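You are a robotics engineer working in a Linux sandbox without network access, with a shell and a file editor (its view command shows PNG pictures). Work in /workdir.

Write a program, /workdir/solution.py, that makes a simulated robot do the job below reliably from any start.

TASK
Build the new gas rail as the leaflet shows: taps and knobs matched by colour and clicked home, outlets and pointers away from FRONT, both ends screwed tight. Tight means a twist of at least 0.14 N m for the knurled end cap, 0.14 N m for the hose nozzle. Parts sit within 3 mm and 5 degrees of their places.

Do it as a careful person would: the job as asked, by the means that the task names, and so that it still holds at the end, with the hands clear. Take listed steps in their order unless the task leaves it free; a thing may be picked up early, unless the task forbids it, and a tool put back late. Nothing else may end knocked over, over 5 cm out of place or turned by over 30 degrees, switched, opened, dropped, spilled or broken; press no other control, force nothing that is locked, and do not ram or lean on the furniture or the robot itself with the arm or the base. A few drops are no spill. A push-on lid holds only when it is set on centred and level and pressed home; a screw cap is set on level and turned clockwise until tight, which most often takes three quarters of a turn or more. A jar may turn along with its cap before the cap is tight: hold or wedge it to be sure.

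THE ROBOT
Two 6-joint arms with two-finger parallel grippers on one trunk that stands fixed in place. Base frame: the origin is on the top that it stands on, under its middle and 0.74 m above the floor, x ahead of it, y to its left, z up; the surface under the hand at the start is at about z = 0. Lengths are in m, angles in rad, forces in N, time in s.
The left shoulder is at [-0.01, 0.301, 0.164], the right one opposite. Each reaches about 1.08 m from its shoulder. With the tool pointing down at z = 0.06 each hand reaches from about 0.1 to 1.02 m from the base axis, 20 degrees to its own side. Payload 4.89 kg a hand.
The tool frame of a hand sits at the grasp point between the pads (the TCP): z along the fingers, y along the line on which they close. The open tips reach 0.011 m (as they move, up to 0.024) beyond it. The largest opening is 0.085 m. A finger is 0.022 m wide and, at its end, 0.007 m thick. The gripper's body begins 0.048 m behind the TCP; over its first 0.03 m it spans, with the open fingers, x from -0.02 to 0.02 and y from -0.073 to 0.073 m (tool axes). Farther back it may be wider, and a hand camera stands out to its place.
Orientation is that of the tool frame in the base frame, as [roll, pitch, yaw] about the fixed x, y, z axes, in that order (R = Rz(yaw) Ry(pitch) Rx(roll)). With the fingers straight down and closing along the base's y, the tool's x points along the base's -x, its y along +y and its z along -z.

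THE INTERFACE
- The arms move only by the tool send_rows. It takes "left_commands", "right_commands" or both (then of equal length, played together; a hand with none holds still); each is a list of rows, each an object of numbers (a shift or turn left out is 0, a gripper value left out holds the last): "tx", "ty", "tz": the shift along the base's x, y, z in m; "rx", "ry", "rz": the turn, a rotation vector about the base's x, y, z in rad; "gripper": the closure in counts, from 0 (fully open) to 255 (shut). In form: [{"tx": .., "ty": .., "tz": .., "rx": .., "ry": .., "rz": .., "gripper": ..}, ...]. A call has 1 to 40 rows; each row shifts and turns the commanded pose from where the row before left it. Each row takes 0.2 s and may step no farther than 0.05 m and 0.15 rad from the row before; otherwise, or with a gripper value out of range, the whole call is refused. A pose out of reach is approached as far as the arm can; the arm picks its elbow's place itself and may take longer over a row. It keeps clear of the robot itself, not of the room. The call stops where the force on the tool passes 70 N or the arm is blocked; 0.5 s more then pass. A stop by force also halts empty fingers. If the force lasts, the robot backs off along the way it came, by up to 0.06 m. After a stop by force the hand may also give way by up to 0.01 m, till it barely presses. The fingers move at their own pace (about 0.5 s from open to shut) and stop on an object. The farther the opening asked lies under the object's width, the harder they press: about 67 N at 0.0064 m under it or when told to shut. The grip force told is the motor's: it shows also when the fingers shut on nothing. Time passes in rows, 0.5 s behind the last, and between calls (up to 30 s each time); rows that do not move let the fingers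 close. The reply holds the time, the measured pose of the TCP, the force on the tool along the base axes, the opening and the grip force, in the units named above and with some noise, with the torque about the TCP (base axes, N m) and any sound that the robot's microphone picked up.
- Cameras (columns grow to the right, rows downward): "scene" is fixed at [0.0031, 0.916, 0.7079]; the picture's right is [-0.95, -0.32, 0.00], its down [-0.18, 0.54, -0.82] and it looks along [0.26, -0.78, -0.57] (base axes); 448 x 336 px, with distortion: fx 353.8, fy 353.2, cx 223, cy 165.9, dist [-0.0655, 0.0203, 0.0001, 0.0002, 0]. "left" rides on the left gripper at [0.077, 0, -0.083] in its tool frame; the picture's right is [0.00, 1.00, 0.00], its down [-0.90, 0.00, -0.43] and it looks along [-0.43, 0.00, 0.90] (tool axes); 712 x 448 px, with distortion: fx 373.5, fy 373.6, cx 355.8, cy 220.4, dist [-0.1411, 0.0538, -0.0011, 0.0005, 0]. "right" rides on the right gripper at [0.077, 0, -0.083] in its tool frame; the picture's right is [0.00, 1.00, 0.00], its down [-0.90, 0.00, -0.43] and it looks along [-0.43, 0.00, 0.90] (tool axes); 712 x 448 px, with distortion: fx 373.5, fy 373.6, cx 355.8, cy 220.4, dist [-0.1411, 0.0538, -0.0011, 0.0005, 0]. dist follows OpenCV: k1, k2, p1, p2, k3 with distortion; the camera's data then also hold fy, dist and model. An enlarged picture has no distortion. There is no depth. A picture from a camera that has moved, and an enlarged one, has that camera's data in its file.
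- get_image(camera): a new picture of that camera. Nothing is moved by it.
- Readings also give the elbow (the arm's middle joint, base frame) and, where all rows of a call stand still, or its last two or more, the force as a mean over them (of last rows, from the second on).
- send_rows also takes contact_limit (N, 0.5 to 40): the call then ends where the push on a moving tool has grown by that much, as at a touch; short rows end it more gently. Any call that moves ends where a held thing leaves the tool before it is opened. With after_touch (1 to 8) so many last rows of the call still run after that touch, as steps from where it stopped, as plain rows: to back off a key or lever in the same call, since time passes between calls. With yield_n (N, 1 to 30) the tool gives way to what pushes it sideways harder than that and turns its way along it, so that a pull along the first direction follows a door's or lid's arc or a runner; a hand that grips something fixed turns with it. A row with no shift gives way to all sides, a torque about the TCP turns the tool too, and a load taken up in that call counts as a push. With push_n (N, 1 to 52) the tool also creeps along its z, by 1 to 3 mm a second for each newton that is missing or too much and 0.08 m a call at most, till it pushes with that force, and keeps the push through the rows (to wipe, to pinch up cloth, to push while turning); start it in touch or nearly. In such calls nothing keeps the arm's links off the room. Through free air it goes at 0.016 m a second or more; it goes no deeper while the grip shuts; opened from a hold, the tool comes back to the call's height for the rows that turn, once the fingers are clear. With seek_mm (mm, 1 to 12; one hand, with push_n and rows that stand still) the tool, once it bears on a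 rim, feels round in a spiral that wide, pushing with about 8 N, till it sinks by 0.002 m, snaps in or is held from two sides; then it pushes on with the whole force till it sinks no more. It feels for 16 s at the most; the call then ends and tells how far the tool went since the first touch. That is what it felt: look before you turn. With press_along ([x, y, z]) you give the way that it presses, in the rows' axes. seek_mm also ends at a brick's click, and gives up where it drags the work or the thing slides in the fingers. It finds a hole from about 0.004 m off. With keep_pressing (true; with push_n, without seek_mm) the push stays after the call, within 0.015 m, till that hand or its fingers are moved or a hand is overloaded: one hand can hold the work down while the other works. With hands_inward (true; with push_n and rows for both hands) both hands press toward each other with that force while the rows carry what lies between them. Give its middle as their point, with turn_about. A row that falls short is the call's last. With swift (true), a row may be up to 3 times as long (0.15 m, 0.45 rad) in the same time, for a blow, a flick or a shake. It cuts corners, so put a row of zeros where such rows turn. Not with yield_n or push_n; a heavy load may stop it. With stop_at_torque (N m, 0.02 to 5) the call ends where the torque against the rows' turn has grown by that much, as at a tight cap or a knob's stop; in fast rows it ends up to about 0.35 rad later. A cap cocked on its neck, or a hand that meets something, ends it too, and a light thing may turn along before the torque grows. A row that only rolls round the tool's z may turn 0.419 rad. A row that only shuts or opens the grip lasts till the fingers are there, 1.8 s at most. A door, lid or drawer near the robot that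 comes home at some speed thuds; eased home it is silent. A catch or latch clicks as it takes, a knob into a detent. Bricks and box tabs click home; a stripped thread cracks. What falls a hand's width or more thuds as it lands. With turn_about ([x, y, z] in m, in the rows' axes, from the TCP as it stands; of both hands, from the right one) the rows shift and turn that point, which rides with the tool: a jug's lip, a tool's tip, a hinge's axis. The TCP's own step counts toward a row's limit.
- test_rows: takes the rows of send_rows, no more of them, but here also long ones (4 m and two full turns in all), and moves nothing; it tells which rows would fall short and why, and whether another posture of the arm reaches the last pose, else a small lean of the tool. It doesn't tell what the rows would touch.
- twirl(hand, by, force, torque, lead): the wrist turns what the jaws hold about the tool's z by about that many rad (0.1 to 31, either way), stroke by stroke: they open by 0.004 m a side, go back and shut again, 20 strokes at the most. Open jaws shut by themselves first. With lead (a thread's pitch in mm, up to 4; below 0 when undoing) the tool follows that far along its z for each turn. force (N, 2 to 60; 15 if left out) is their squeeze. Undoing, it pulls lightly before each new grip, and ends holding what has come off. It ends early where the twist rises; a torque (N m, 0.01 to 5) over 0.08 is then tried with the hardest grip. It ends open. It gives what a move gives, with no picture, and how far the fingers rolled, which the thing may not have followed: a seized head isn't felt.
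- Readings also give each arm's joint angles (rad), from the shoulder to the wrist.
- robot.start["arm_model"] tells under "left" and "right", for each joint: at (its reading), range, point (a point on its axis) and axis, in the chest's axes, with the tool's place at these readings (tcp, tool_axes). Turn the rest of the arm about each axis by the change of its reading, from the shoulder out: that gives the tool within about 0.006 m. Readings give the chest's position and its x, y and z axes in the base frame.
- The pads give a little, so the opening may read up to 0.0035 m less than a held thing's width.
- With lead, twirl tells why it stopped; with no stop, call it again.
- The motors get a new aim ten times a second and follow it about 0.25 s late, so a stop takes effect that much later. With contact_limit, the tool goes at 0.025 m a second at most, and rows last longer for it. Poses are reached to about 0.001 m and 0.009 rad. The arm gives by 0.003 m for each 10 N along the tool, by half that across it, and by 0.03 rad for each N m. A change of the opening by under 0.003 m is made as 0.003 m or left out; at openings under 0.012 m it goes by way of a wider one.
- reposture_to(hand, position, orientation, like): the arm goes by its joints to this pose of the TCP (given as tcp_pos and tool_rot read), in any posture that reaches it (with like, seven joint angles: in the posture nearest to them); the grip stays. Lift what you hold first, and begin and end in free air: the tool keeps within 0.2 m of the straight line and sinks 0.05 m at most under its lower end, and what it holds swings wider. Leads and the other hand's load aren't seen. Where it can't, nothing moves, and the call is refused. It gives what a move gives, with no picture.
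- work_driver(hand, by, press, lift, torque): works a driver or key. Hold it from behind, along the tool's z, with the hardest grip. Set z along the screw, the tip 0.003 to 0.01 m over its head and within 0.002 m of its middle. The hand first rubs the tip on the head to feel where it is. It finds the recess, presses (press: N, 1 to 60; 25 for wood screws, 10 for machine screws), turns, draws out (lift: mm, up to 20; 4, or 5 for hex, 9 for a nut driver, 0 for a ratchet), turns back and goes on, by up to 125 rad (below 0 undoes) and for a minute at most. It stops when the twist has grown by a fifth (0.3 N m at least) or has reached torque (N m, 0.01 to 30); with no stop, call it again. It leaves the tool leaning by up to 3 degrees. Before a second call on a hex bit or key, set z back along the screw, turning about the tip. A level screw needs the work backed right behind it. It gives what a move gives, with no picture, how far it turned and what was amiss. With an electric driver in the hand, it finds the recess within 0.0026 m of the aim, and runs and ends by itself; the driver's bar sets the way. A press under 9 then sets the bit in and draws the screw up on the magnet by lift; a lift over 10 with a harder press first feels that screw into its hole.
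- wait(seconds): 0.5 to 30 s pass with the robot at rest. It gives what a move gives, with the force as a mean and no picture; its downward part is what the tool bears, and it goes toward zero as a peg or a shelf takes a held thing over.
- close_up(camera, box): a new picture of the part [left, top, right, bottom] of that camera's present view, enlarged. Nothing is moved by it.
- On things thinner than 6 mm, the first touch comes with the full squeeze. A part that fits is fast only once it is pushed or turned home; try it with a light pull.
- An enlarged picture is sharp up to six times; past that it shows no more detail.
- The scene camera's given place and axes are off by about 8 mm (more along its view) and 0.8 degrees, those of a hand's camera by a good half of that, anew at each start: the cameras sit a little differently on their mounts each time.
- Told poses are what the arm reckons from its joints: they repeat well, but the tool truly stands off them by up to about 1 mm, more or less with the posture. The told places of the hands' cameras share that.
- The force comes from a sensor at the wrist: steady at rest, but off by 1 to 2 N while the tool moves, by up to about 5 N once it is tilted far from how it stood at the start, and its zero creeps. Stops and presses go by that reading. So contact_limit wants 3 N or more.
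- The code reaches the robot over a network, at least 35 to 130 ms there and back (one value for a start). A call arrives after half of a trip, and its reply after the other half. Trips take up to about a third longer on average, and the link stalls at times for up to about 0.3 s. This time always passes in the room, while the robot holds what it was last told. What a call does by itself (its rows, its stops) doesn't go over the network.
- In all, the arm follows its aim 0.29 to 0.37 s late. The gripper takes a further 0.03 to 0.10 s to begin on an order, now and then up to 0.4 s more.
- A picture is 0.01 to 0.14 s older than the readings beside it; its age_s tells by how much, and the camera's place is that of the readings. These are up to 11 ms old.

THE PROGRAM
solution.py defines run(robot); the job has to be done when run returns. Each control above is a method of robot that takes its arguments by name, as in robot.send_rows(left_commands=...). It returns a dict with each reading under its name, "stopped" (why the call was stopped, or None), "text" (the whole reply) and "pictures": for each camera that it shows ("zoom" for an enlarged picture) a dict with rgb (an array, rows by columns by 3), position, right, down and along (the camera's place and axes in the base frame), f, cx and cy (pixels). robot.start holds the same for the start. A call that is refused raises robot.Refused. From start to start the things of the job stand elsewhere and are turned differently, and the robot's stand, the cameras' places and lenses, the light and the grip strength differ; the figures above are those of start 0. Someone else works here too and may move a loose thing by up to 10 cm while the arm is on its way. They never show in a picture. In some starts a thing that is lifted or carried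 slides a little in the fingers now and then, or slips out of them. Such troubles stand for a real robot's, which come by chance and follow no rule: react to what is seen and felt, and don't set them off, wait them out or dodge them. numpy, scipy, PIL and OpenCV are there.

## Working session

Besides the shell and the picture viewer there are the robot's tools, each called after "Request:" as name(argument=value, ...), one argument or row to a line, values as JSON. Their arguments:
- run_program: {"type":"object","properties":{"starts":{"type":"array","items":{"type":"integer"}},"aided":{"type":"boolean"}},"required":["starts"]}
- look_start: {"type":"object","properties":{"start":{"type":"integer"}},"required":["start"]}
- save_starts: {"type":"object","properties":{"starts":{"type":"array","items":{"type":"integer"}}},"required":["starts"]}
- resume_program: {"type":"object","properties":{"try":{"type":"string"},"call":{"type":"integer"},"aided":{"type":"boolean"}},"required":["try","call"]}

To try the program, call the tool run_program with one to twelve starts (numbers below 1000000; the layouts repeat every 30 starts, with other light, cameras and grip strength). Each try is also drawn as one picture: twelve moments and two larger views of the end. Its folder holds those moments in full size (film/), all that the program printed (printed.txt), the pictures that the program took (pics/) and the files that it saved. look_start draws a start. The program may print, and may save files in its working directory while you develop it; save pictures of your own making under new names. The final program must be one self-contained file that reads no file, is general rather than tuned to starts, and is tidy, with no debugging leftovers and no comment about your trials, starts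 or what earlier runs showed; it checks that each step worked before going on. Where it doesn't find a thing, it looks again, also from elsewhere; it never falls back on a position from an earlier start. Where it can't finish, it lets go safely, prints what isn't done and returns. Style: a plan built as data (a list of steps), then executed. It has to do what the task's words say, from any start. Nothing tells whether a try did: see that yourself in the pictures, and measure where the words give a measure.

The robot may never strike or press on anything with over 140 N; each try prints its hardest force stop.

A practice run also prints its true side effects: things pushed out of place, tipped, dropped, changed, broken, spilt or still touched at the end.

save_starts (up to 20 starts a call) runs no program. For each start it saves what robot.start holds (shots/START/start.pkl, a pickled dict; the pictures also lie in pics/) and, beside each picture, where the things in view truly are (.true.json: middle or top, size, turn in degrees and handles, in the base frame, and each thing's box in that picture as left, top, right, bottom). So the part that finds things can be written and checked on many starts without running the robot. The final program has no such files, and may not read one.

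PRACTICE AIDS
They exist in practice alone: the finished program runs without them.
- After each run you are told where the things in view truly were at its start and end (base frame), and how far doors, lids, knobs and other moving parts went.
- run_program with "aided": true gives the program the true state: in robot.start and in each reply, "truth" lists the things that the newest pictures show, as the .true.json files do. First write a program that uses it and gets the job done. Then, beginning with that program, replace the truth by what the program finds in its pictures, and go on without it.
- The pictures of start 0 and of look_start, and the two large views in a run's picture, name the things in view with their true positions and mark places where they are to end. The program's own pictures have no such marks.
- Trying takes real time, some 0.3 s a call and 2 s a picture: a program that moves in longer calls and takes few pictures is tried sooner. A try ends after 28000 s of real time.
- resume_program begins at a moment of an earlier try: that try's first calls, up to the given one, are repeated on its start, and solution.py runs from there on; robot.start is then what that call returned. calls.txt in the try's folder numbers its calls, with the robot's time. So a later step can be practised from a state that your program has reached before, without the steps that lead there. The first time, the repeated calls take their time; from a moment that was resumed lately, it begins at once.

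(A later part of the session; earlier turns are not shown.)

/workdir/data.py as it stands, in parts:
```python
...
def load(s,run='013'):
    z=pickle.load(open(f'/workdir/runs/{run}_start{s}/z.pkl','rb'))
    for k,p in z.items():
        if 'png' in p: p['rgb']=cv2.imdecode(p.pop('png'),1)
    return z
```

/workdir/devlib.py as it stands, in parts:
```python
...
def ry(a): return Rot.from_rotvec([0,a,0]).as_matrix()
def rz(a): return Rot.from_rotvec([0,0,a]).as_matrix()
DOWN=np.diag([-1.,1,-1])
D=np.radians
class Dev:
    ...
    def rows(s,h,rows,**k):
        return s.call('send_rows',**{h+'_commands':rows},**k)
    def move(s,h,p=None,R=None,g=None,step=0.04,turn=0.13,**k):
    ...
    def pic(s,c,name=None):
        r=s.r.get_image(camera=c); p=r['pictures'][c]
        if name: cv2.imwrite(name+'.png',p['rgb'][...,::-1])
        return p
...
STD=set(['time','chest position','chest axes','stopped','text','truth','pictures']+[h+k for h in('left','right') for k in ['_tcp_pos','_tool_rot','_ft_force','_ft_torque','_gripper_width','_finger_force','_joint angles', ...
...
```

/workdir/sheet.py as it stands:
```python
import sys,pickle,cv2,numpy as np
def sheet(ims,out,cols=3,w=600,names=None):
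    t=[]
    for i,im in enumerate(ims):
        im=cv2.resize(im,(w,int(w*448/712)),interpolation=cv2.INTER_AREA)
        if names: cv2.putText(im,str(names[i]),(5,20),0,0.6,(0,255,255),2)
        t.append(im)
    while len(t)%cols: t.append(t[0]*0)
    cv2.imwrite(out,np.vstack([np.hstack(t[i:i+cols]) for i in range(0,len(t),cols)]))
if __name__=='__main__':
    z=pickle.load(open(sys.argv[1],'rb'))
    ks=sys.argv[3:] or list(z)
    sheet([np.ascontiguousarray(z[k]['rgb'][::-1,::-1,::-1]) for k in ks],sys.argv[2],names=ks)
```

View /workdir/runs/013_start26/film.png

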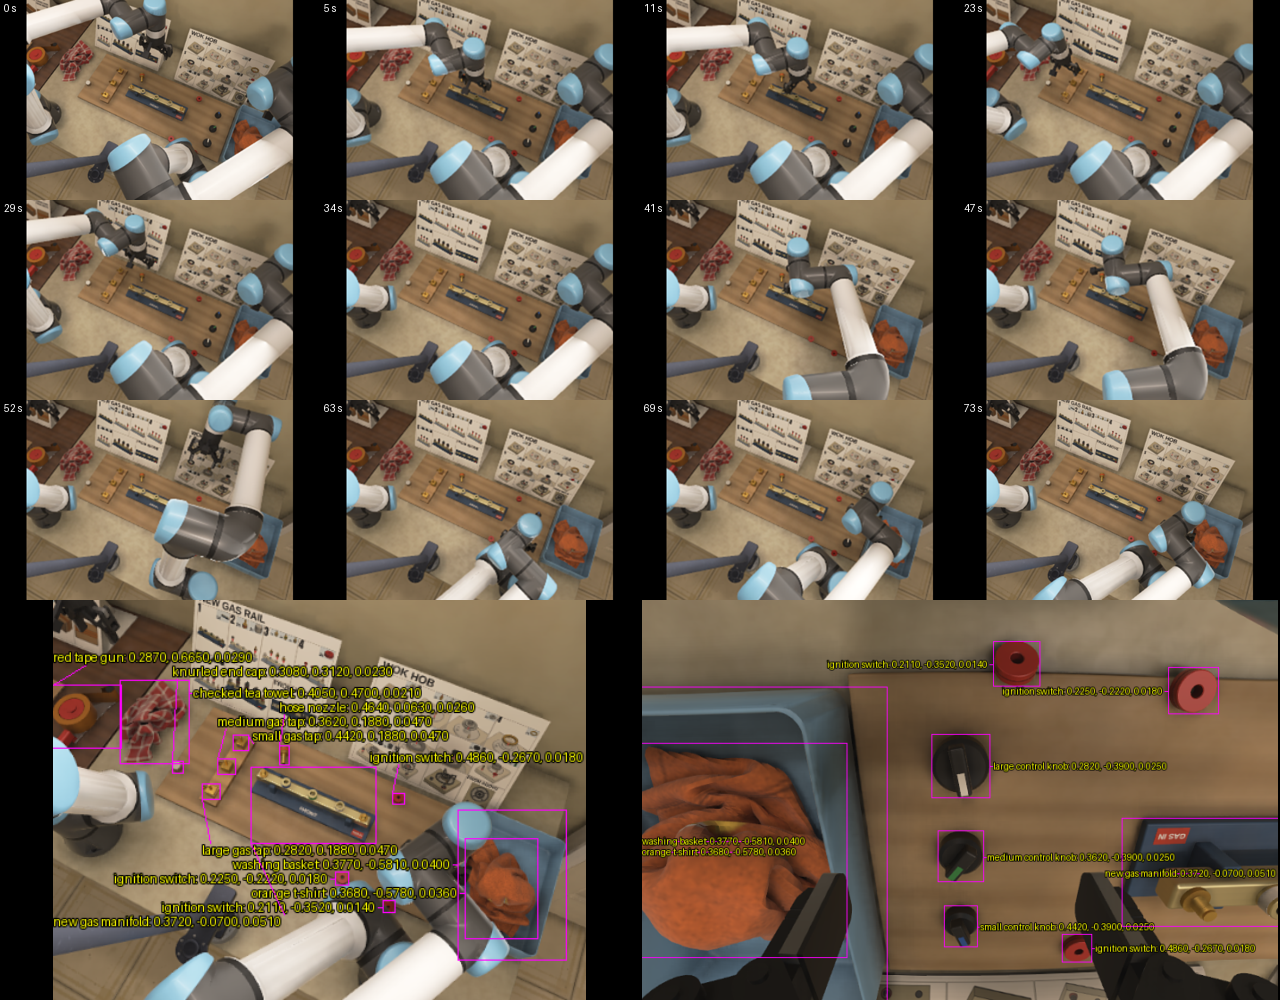

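```bash
cd /workdir && python - <<'E'
import re
L=open('layouts.txt').read().split('== ')[1:]
for b in L:
    head,body=b.split('\n')[:2]
    s=int(head.split()[0])
    it=[(m[0].strip(),eval(m[1]),m[2],m[3]) for m in re.findall(r'([a-z \-]+) (\[[^\]]+\]) y(\S+) t(\w+)',body)]
    M=[i for i in it if 'manifold' in i[0]][0][1]
    def f(i): return f"({(i[1][0]-M[0])*1e3:.0f},{(i[1][1]-M[1])*1e3:.0f},{i[1][2]*1e3:.0f})"+('' if i[3]=='0' else 't'+i[3])
    print(s,M[:2],'noz',*[f(i)+'y'+i[2][:-2] for i in it if 'nozzle' in i[0]],'cap',*[f(i) for i in it if 'cap' in i[0]],'sw',*[f(i) for i in it if 'switch' in i[0]],'kn',*[f(i) for i in it if 'knob' in i[0]])
E
```

```text
0 [0.372, 0.08] noz (140,114,26)t90y-52 cap (64,374,23) sw (138,-261,18) (-31,-210,18) kn (70,-320,25) (-10,-320,25) (-90,-320,25)
1 [0.322, 0.03] noz (77,143,26)t90y-32 cap (18,344,23) sw (75,-132,18) (-126,-151,18) (-208,-289,6) kn (70,-320,25) (-23,-337,25) (-90,-320,25)
2 [0.322, 0.08] noz (-56,344,26)t90y-33 cap (102,177,23) sw (94,6,18) (-75,-203,18) (-169,-203,14)t90 kn (74,-339,25) (-27,-339,25) (-90,-320,25)
3 [0.372, 0.03] noz (69,3,26)t90y95 cap (30,296,23) sw (102,65,18) (-24,-251,18) (-145,-258,18) kn (70,-320,25) (-13,-312,25) (-90,-320,25)
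4 [0.372, 0.08] noz (-5,369,26)t90y121 cap (71,172,23) sw (134,-178,18) (-57,-228,18) (-285,-302,6) kn (70,-320,25) (-10,-320,25)
5 [0.372, 0.03] noz (104,364,26)t90y152 cap (111,143,23) sw (130,-97,18) (-35,-205,18) (-164,-240,13)t33 kn (88,-318,25) (-10,-320,25) (-90,-320,25)
6 [0.372, 0.08] noz (84,141,26)t90y55 cap (-46,380,23) sw (115,-117,18) (-61,-252,18) (-136,-238,18) kn (70,-320,25) (-10,-320,25) (-90,-320,25)
7 [0.322, 0.03] noz (61,308,26)t90y95 cap (-18,362,23) sw (92,-111,18) (12,-216,18) kn (50,-316,25) (-10,-320,25) (-90,-320,25)
8 [0.372, 0.13] noz (98,97,26)t90y3 cap (-12,336,23) sw (108,-148,18) (-44,-202,18) (-148,-255,18) kn (70,-320,25) (-5,-334,25) (-106,-318,25)
9 [0.322, -0.02] noz (98,95,26)t90y159 cap (128,339,23) sw (133,-252,18) (-73,-187,18) (-182,-179,6) kn (70,-320,25) (-10,-320,25) (-90,-320,25)
10 [0.322, 0.08] noz (25,312,26)t90y-154 cap (4,395,23) sw (114,-19,18) (-29,-203,18) (-128,-167,18) kn (70,-320,25) (-10,-320,25) (-90,-320,25)
11 [0.372, 0.13] noz (101,130,26)t90y86 cap (-64,309,23) sw (75,62,18) (-35,-208,18) (-117,-194,18) kn (70,-320,25) (-10,-320,25) (-90,-320,25)
12 [0.372, 0.03] noz (119,179,26)t90y-123 cap (38,202,23) sw (89,88,18) (-73,-147,18) (-120,-255,18) kn (70,-320,25) (-10,-320,25) (-90,-320,25)
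13 [0.322, 0.13] noz (29,436,14)t89y113 cap (-45,310,23) sw (117,1,18) (-49,-201,18) kn (80,-340,25) (-10,-320,25) (-90,-320,25)
14 [0.322, -0.02] noz (76,313,26)t90y62 cap (119,367,23) sw (112,-66,18) (-28,-255,18) (-144,-236,18) kn (70,-320,25) (5,-321,25) (-90,-320,25)
15 [0.372, 0.03] noz (130,17,26)t90y74 cap (97,368,23) sw (116,-178,18) (-78,-240,18) (-151,-315,18) kn (70,-320,25) (-15,-300,25) (-90,-320,25)
16 [0.372, 0.03] noz (-4,364,26)t90y-144 cap (126,165,23) sw (139,61,18) (-11,-253,18) (-121,-191,18) kn (67,-339,25) (-1,-338,25) (-90,-320,25)
17 [0.372, 0.13] noz (102,173,26)t90y-88 cap (46,202,23) sw (93,43,18) (-130,-162,18) (-212,-349,6) kn (70,-320,25) (-24,-315,25) (-90,-320,25)
18 [0.372, 0.03] noz (19,441,14)t89y76 cap (45,345,23) sw (130,-97,18) (-104,-157,18) (-146,-254,18) kn (54,-336,25) (-10,-320,25) (-90,-320,25)
19 [0.322, 0.13] noz (115,175,26)t90y121 cap (60,428,13)t87 sw (82,-123,18) (-95,-158,18) (-117,-262,18) kn (70,-320,25) (-10,-320,25) (-90,-320,25)
20 [0.372, 0.03] noz (90,382,26)t85y-12 cap (-35,386,23) sw (124,-90,18) (-205,-163,6) (-161,-251,14)t43 kn (63,-296,25) (-17,-305,25) (-109,-312,25)
21 [0.322, -0.07] noz (120,286,26)t90y-33 cap (-101,382,23) sw (93,24,18) (-93,-148,18) (-145,-250,18) kn (82,-315,25) (-10,-320,25) (-90,-320,25)Traceback (most recent call last):
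  File "<stdin>", line 7, in <module>
IndexError: list index out of range
```

```bash
cd /workdir && cat > lay.py <<'E'
import json,glob,sys
import numpy as np
def layout(s):
    T=[]
    for f in glob.glob(f'/workdir/shots/{s%30}/pics/*.true.json'):
        for t in json.load(open(f))['things']:
            if 'centre' in t and not any(t['name']==u['name'] and np.linalg.norm(np.subtract(t['centre'],u['centre']))<.01 for u in T): T.append(t)
    return T
if __name__=='__main__':
  for s in map(int,sys.argv[1:]):
    T=layout(s); M=[t for t in T if 'manifold' in t['name'] or 'board' in t['name']][0]['centre']
    def f(t): return f"({(t['centre'][0]-M[0])*1e3:.0f},{(t['centre'][1]-M[1])*1e3:.0f},{t['centre'][2]*1e3:.0f})"+('' if not t['tilt'] else f"t{t['tilt']}y{t['yaw']:.0f}")
    print(s,M[:2],*[x for n in('nozzle','cap','switch','knob') for x in [n[:3]]+[f(t) for t in T if n in t['name']]])
E
python lay.py 22 23 24 25 26 27 28 29; python - <<'E'
from lay import *
import collections
for s in range(30):
    T=layout(s); M=[t for t in T if 'manifold' in t['name'] or 'board' in t['name']][0]['centre']
    print(s,[(t['name'][-12:],[round((a-b)*1e3) for a,b in zip(t['centre'],M[:2])],[round(x*1e3) for x in t.get('size',[])],t.get('yaw')) for t in T if not any(n in t['name'] for n in('nozzle','end cap','switch','knob',' tap','manifold','board','shirt'))]) if s%3==0 else 0
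E
```

```text
0 [(' hob leaflet', [269, -235], [420, 193, 265], -90.0), ('rail leaflet', [279, 219], [420, 193, 265], -91.0), ('shing basket', [5, -511], [300, 214, 80], 0.0)]
3 [('rail leaflet', [269, 235], [420, 193, 265], -90.0), (' hob leaflet', [269, -235], [420, 193, 265], -90.0)]
6 [('shing basket', [5, -511], [300, 214, 80], 0.0), (' hob leaflet', [269, -235], [420, 193, 265], -90.0)]
9 [('shing basket', [5, -511], [300, 214, 80], 0.0), (' hob leaflet', [269, -235], [420, 193, 265], -90.0)]
12 [('rail leaflet', [269, 235], [420, 193, 265], -90.0), (' hob leaflet', [269, -235], [420, 193, 265], -90.0), ('shing basket', [5, -511], [300, 214, 80], 0.0)]
15 [('shing basket', [5, -511], [300, 214, 80], 0.0), (' hob leaflet', [269, -235], [420, 193, 265], -90.0)]
18 [(' hob leaflet', [269, -235], [420, 193, 265], -90.0), ('rail leaflet', [270, 214], [420, 193, 265], -91.0)]
21 [('rail leaflet', [269, 235], [420, 193, 265], -90.0), ('shing basket', [5, -511], [300, 214, 80], 0.0), (' hob leaflet', [269, -235], [420, 193, 265], -90.0)]Traceback (most recent call last):
  File "/workdir/lay.py", line 11, in <module>
    T=layout(s); M=[t for t in T if 'manifold' in t['name'] or 'board' in t['name']][0]['centre']
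                   ~~~~~~~~~~~~~~~~~~~~~~~~~~~~~~~~~~~~~~~~~~~~~~~~~~~~~~~~~~~~~~~~~^^^
IndexError: list index out of range
Traceback (most recent call last):
  File "<stdin>", line 4, in <module>
IndexError: list index out of range
```

```bash
cd /workdir && cp solution.py collect13.py && cat > solution.py <<'E'
import sys,time; sys.path.insert(0,'/workdir')
from devlib import *
def run(robot):
    d=Dev(robot)
    def T(h,**k):
        r=robot.test_rows(**{h+'_commands':[k]}); print(k,{a:b for a,b in r.items() if a not in STD or a in('text','stopped')})
    T('left',tz=-0.05)
    T('left',tx=-0.42,ty=0.2,tz=-0.1)
    T('left',tx=-0.45,ty=0.0,tz=-0.1)
    T('left',ty=-0.42)
    T('left',rz=3.0)
    T('right',tx=0.8)
    r=robot.test_rows(left_commands=[{'tz':-0.05},{'ty':-0.42},{'tz':0.05}]); print(r['text'])
    # overview of own base and pole
    d.move('right',[0.42,-0.5,0.34],DOWN)
    LOOK=ry(D(25.6))@DOWN
    d.move('left',[0.3,0.05,0.4],rz(D(120))@LOOK); d.rows('left',[{}]); d.pic('left')
    d.move('left',[0.3,0.0,0.35],rz(D(150))@DOWN); d.rows('left',[{}]); d.pic('left')
    d.move('left',[0.35,0.1,0.35],rz(D(90))@ry(D(10))@DOWN); d.rows('left',[{}]); d.pic('left')
    print(d.last['text'])
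E
```

```text
(no output)
```

Request:
run_program(
  starts=[26],
)

```text
start 26: the program ran to its end; ended at 13 s after 17 calls; force stops 0; side effects: none; picture: runs/014_start26/film.png
truly, at the start (base frame, m): ignition switch middle [0.486, -0.267, 0.018], turned -4.0 degrees; ignition switch middle [0.225, -0.222, 0.018], turned 10.0 degrees; small gas tap middle [0.442, 0.188, 0.047], turned 0.0 degrees; small control knob middle [0.442, -0.39, 0.025], turned -70.0 degrees; medium gas tap middle [0.362, 0.188, 0.047], turned 0.0 degrees; medium control knob middle [0.362, -0.39, 0.025], turned -125.0 degrees; large gas tap middle [0.282, 0.188, 0.047], turned 0.0 degrees; large control knob middle [0.282, -0.39, 0.025], turned -80.0 degrees; knurled end cap middle [0.308, 0.312, 0.023], turned 114.0 degrees; hose nozzle middle [0.464, 0.063, 0.026], turned -168.0 degrees; new gas manifold middle [0.372, -0.07, 0.051], turned -90.0 degrees; gas rail work board middle [0.372, -0.07, 0.014], turned -90.0 degrees; orange t-shirt middle [0.368, -0.578, 0.036], its own corners (two of the hem, then the upper outer ends) [[0.373, -0.657, 0.005], [0.364, -0.585, 0.005], [0.466, -0.529, 0.005], [0.291, -0.633, 0.005]], the middle of its top edge [0.391, -0.494, 0.009], 21% lying open; gas rail leaflet middle [0.644, 0.218, 0.133], turned -90.0 degrees; washing basket middle [0.377, -0.581, 0.04], turned 0.0 degrees; wok hob leaflet middle [0.641, -0.305, 0.133], turned -90.0 degrees
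truly, at the end (base frame, m): ignition switch middle [0.486, -0.267, 0.018], turned -4.0 degrees; ignition switch middle [0.225, -0.222, 0.018], turned 10.0 degrees; small gas tap middle [0.442, 0.188, 0.047], turned 0.0 degrees; small control knob middle [0.442, -0.39, 0.025], turned -70.0 degrees; medium gas tap middle [0.362, 0.188, 0.047], turned 0.0 degrees; medium control knob middle [0.362, -0.39, 0.025], turned -125.0 degrees; large gas tap middle [0.282, 0.188, 0.047], turned 0.0 degrees; large control knob middle [0.282, -0.39, 0.025], turned -80.0 degrees; knurled end cap middle [0.308, 0.312, 0.023], turned 114.0 degrees; hose nozzle middle [0.464, 0.063, 0.026], turned -168.0 degrees; orange t-shirt middle [0.368, -0.578, 0.036], its own corners (two of the hem, then the upper outer ends) [[0.373, -0.657, 0.005], [0.364, -0.585, 0.005], [0.466, -0.529, 0.005], [0.291, -0.633, 0.005]], the middle of its top edge [0.391, -0.494, 0.009], 21% lying open; washing basket middle [0.377, -0.581, 0.04], turned 0.0 degrees; new gas manifold middle [0.372, -0.07, 0.051], turned -90.0 degrees; gas rail work board middle [0.372, -0.07, 0.014], turned -90.0 degrees; wok hob leaflet middle [0.641, -0.305, 0.133], turned -90.0 degrees; gas rail leaflet middle [0.644, 0.218, 0.133], turned -90.0 degrees
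ose from here; it does with the tool turned by [0.192, 0.192, 0.0] rad about the base axes)", 'left hand would fall short': "row 1 (row 1: the arm would meet the robot's body; short by 0.043 m and 0.0 rad; no clear posture reaches the last pose from here; it does with the tool turned by [0.192, 0.192, 0.0] rad about the base axes)"}
{'ty': -0.42} {'stopped': None, 'text': 'left hand would fall short: row 1 (row 1: joint 3 at its end (1 is at the shoulder); short by 0.127 m and 0.0 rad; no clear posture reaches the last pose from here)', 'left hand would fall short': 'row 1 (row 1: joint 3 at its end (1 is at the shoulder); short by 0.127 m and 0.0 rad; no clear posture reaches the last pose from here)'}
{'rz': 3.0} {'stopped': None, 'text': 'left hand would fall short: row 1 (row 1: joint 6 at its end (1 is at the shoulder); short by 0.001 m and 0.541 rad; another posture of the arm reaches the last pose)', 'left hand would fall short': 'row 1 (row 1: joint 6 at its end (1 is at the shoulder); short by 0.001 m and 0.541 rad; another posture of the arm reaches the last pose)'}
{'tx': 0.8} {'stopped': None, 'text': 'right hand would fall short: row 1 (row 1: joint 3 at its end (1 is at the shoulder); short by 0.336 m and 0.0 rad; no clear posture reaches the last pose from here)', 'right hand would fall short': 'row 1 (row 1: joint 3 at its end (1 is at the shoulder); short by 0.336 m and 0.0 rad; no clear posture reaches the last pose from here)'}
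left hand would fall short: row 2, 3 (row 2: joint 3 at its end (1 is at the shoulder); short by 0.101 m and 0.0 rad; no clear posture reaches the last pose from here)
time: 12.6
left_tcp_pos: [0.3501, 0.1005, 0.3501]
left_tool_rot: [-3.136, -0.173, -1.569]
left_ft_force: [0.6, 0.0, -0.3]
left_mean force: [0.53, -0.1, -0.33]
left_ft_torque: [-0.01, 0.09, 0.0]
left_gripper_width: 0.0853
left_finger_force: 0.0
left_joint angles: [0.426, -0.271, 0.0, 1.822, 1.628, 1.415, 2.004]
left_elbow: [-0.0471, 0.4609, 0.5739]
right_tcp_pos: [0.4197, -0.5004, 0.3399]
right_tool_rot: [3.141, 0.0, -3.142]
right_ft_force: [0.3, 0.2, 0.2]
right_mean force: [0.0, 0.2, -0.09]
right_ft_torque: [-0.04, 0.07, 0.0]
right_gripper_width: 0.0853
right_finger_force: 0.2
right_joint angles: [-0.592, -0.356, 0.0, 1.878, 1.522, 1.571, -0.592]
right_elbow: [-0.059, -0.331, 0.562]
left joints allow a turn about the tool's z of: [5.061, -1.047]
chest position: [-0.0001, 0.0001, 0.164]
chest axes: [[1.0, 0.0, 0.0], [0.0, 1.0, 0.0], [0.0, 0.0, 1.0]]
```

```bash
cd /workdir && cut -c1-330 runs/014_start26/printed.txt | head -4; ls runs/014_start26/pics; python - <<'E'
import cv2,glob
from sheet import sheet
f=sorted(glob.glob('runs/014_start26/pics/0[01][1-9]_left.png'))
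sheet([cv2.imread(x) for x in f],'v/a.png',cols=2,w=712,names=[x[-12:] for x in f])
E
grep -A1 -E "^== (2[2-9]) " layouts.txt | grep -oE "^== [0-9]+|(switch|cap|nozzle|manifold) \[[^]]*\] y[^ ]* t[0-9]*" | tr '\n' ' ' | sed 's/==/\n/g'
```

```text
{'tz': -0.05} {'stopped': None, 'text': 'every row is in reach', 'every row is in reach': ''}
{'tx': -0.42, 'ty': 0.2, 'tz': -0.1} {'stopped': None, 'text': 'every row is in reach', 'every row is in reach': ''}
{'tx': -0.45, 'ty': 0.0, 'tz': -0.1} {'stopped': None, 'text': "left hand would fall short: row 1 (row 1: the arm would meet the robot's body; short by 0.043 m and 0.0 rad; no clear posture reaches the last pose from here; it does with the tool turned by [0.192, 0.192, 0.0] rad about the base axes)", 'left hand would fall short'
{'ty': -0.42} {'stopped': None, 'text': 'left hand would fall short: row 1 (row 1: joint 3 at its end (1 is at the shoulder); short by 0.127 m and 0.0 rad; no clear posture reaches the last pose from here)', 'left hand would fall short': 'row 1 (row 1: joint 3 at its end (1 is at the shoulder); short by 0.127 m and 0.0 rad; no c
000_left.json
000_left.png
000_right.json
000_right.png
000_scene.json
000_scene.png
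012_left.json
012_left.png
015_left.json
015_left.png
019_left.json
019_left.png

 22 switch [0.31,-0.084,0.018] y98.0 t0 switch [0.153,-0.224,0.011] y-142.0 t26 cap [0.333,0.524,0.023] y8.0 t0 nozzle [0.433,0.466,0.026] y180.0 t90 
 23 switch [0.456,-0.386,0.018] y114.0 t0 switch [0.29,-0.238,0.018] y-26.0 t0 switch [0.184,-0.206,0.018] y-167.0 t0 cap [0.297,0.358,0.023] y20.0 t0 nozzle [0.361,0.374,0.026] y-23.0 t90 manifold [0.322,-0.02,0.051] y-90.0 t0 
 24 switch [0.497,0.082,0.018] y-167.0 t0 switch [0.321,-0.072,0.018] y48.0 t0 cap [0.508,0.311,0.023] y129.0 t0 nozzle [0.459,0.284,0.026] y10.0 t90 manifold [0.372,0.13,0.051] y-90.0 t0 
 25 switch [0.499,-0.292,0.018] y4.0 t0 switch [0.362,-0.2,0.018] y-90.0 t0 switch [0.241,-0.158,0.018] y-112.0 t0 cap [0.465,0.454,0.013] y-3.0 t87 nozzle [0.472,0.191,0.026] y-174.0 t90 manifold [0.372,0.03,0.051] y-90.0 t0 
 26 switch [0.486,-0.267,0.018] y-4.0 t0 switch [0.225,-0.222,0.018] y10.0 t0 cap [0.308,0.312,0.023] y114.0 t0 nozzle [0.464,0.063,0.026] y-168.0 t90 manifold [0.372,-0.07,0.051] y-90.0 t0 
 27 switch [0.332,-0.33,0.018] y-88.0 t0 switch [0.205,-0.113,0.018] y-162.0 t0 switch [0.23,-0.178,0.018] y32.0 t0 cap [0.319,0.414,0.023] y99.0 t0 nozzle [0.406,0.172,0.026] y-77.0 t90 
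 28 switch [0.504,-0.116,0.018] y35.0 t0 switch [0.357,-0.185,0.018] y-2.0 t0 switch [0.211,-0.139,0.014] y105.0 t42 cap [0.495,0.423,0.023] y-129.0 t0 nozzle [0.33,0.373,0.026] y11.0 t90 manifold [0.372,0.03,0.051] y-90.0 t0 
 29 switch [0.474,-0.184,0.018] y-122.0 t0 switch [0.299,-0.165,0.018] y-136.0 t0 switch [0.212,-0.221,0.014] y154.0 t46 cap [0.417,0.429,0.023] y13.0 t0 nozzle [0.447,0.081,0.026] y132.0 t90 manifold [0.372,0.03,0.051] y-90.0 t0 
```

View /workdir/v/a.png

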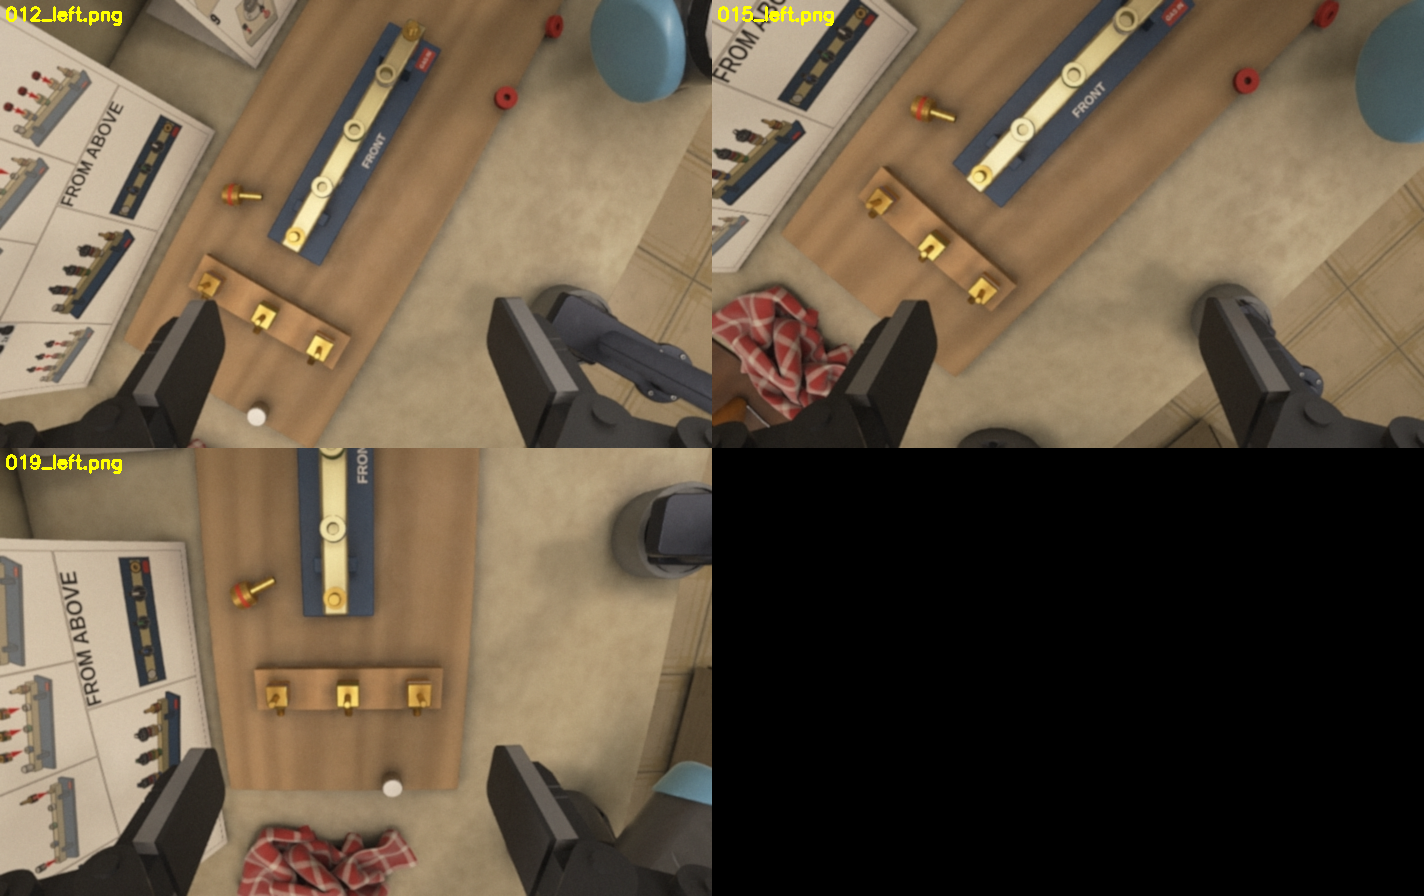

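```bash
cd /workdir && grep -n "seek_mm\|stop_at_torque\|contact_limit" runs/01[0-2]_start0/solution.py | cut -c1-260 | head -20; grep -h -i "seek\|felt\|touch\|twist\|torque" runs/012_start0/printed.txt | cut -c1-420 | head -14; cat runs/012_start0/calls.txt | head -5 | cut -c1-200
```

```text
runs/010_start0/solution.py:12:        d.rows(h,[{'tz':-0.002}]*20,contact_limit=4); log=[]
runs/011_start0/solution.py:15:    d.rows(h,[{'tz':-0.002}]*15,contact_limit=5); print('real',time.time()-t0,d.last['time'])
runs/012_start0/solution.py:9:    d.rows(h,[{'tz':-0.002}]*15,contact_limit=6); S(d,h,'touch')
runs/012_start0/solution.py:10:    d.rows(h,[{}]*3,push_n=8,seek_mm=4); S(d,h,'seek'); print('real',round(time.time()-t0),d.last['time']); tr(d,'manif')
runs/012_start0/solution.py:16:        d.rows(h,[{'tz':-0.0012}]+[{'rz':-0.4}]*14,stop_at_torque=0.1); S(d,h,f'stroke{k} q{d.last[h+"_joint angles"][6]}')
touch [0.3742, 0.222, 0.1171] F [0.3, -0.2, 1.0] T [0.04, -0.02, 0.0] w 0.0256 66.7 stopped in row 5 (left hand): the force on the tool changed by as much as was asked; the commanded pose now lies on the row's line, as far along as the tool got
seek [0.3724, 0.2202, 0.1064] F [1.2, 0.5, 0.9] T [-0.11, 0.1, 0.01] w 0.0256 66.9 the left tool went since the first touch: [-0.002, -0.0017, -0.0106] | stopped in row 3 (left hand): it sank and bears again, or is held from two sides; the commanded pose is now the measured one
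stroke3 q0.937 [0.3723, 0.2202, 0.1015] F [0.5, 0.1, 0.0] T [-0.06, 0.01, -0.1] w 0.0256 16.9 stopped in row 8 (left hand): the torque grew by the amount asked; the commanded pose is now the measured one
1 3.1 s send_rows
2 4.9 s send_rows
3 6.0 s send_rows
4 7.4 s send_rows
5 9.3 s send_rows
```

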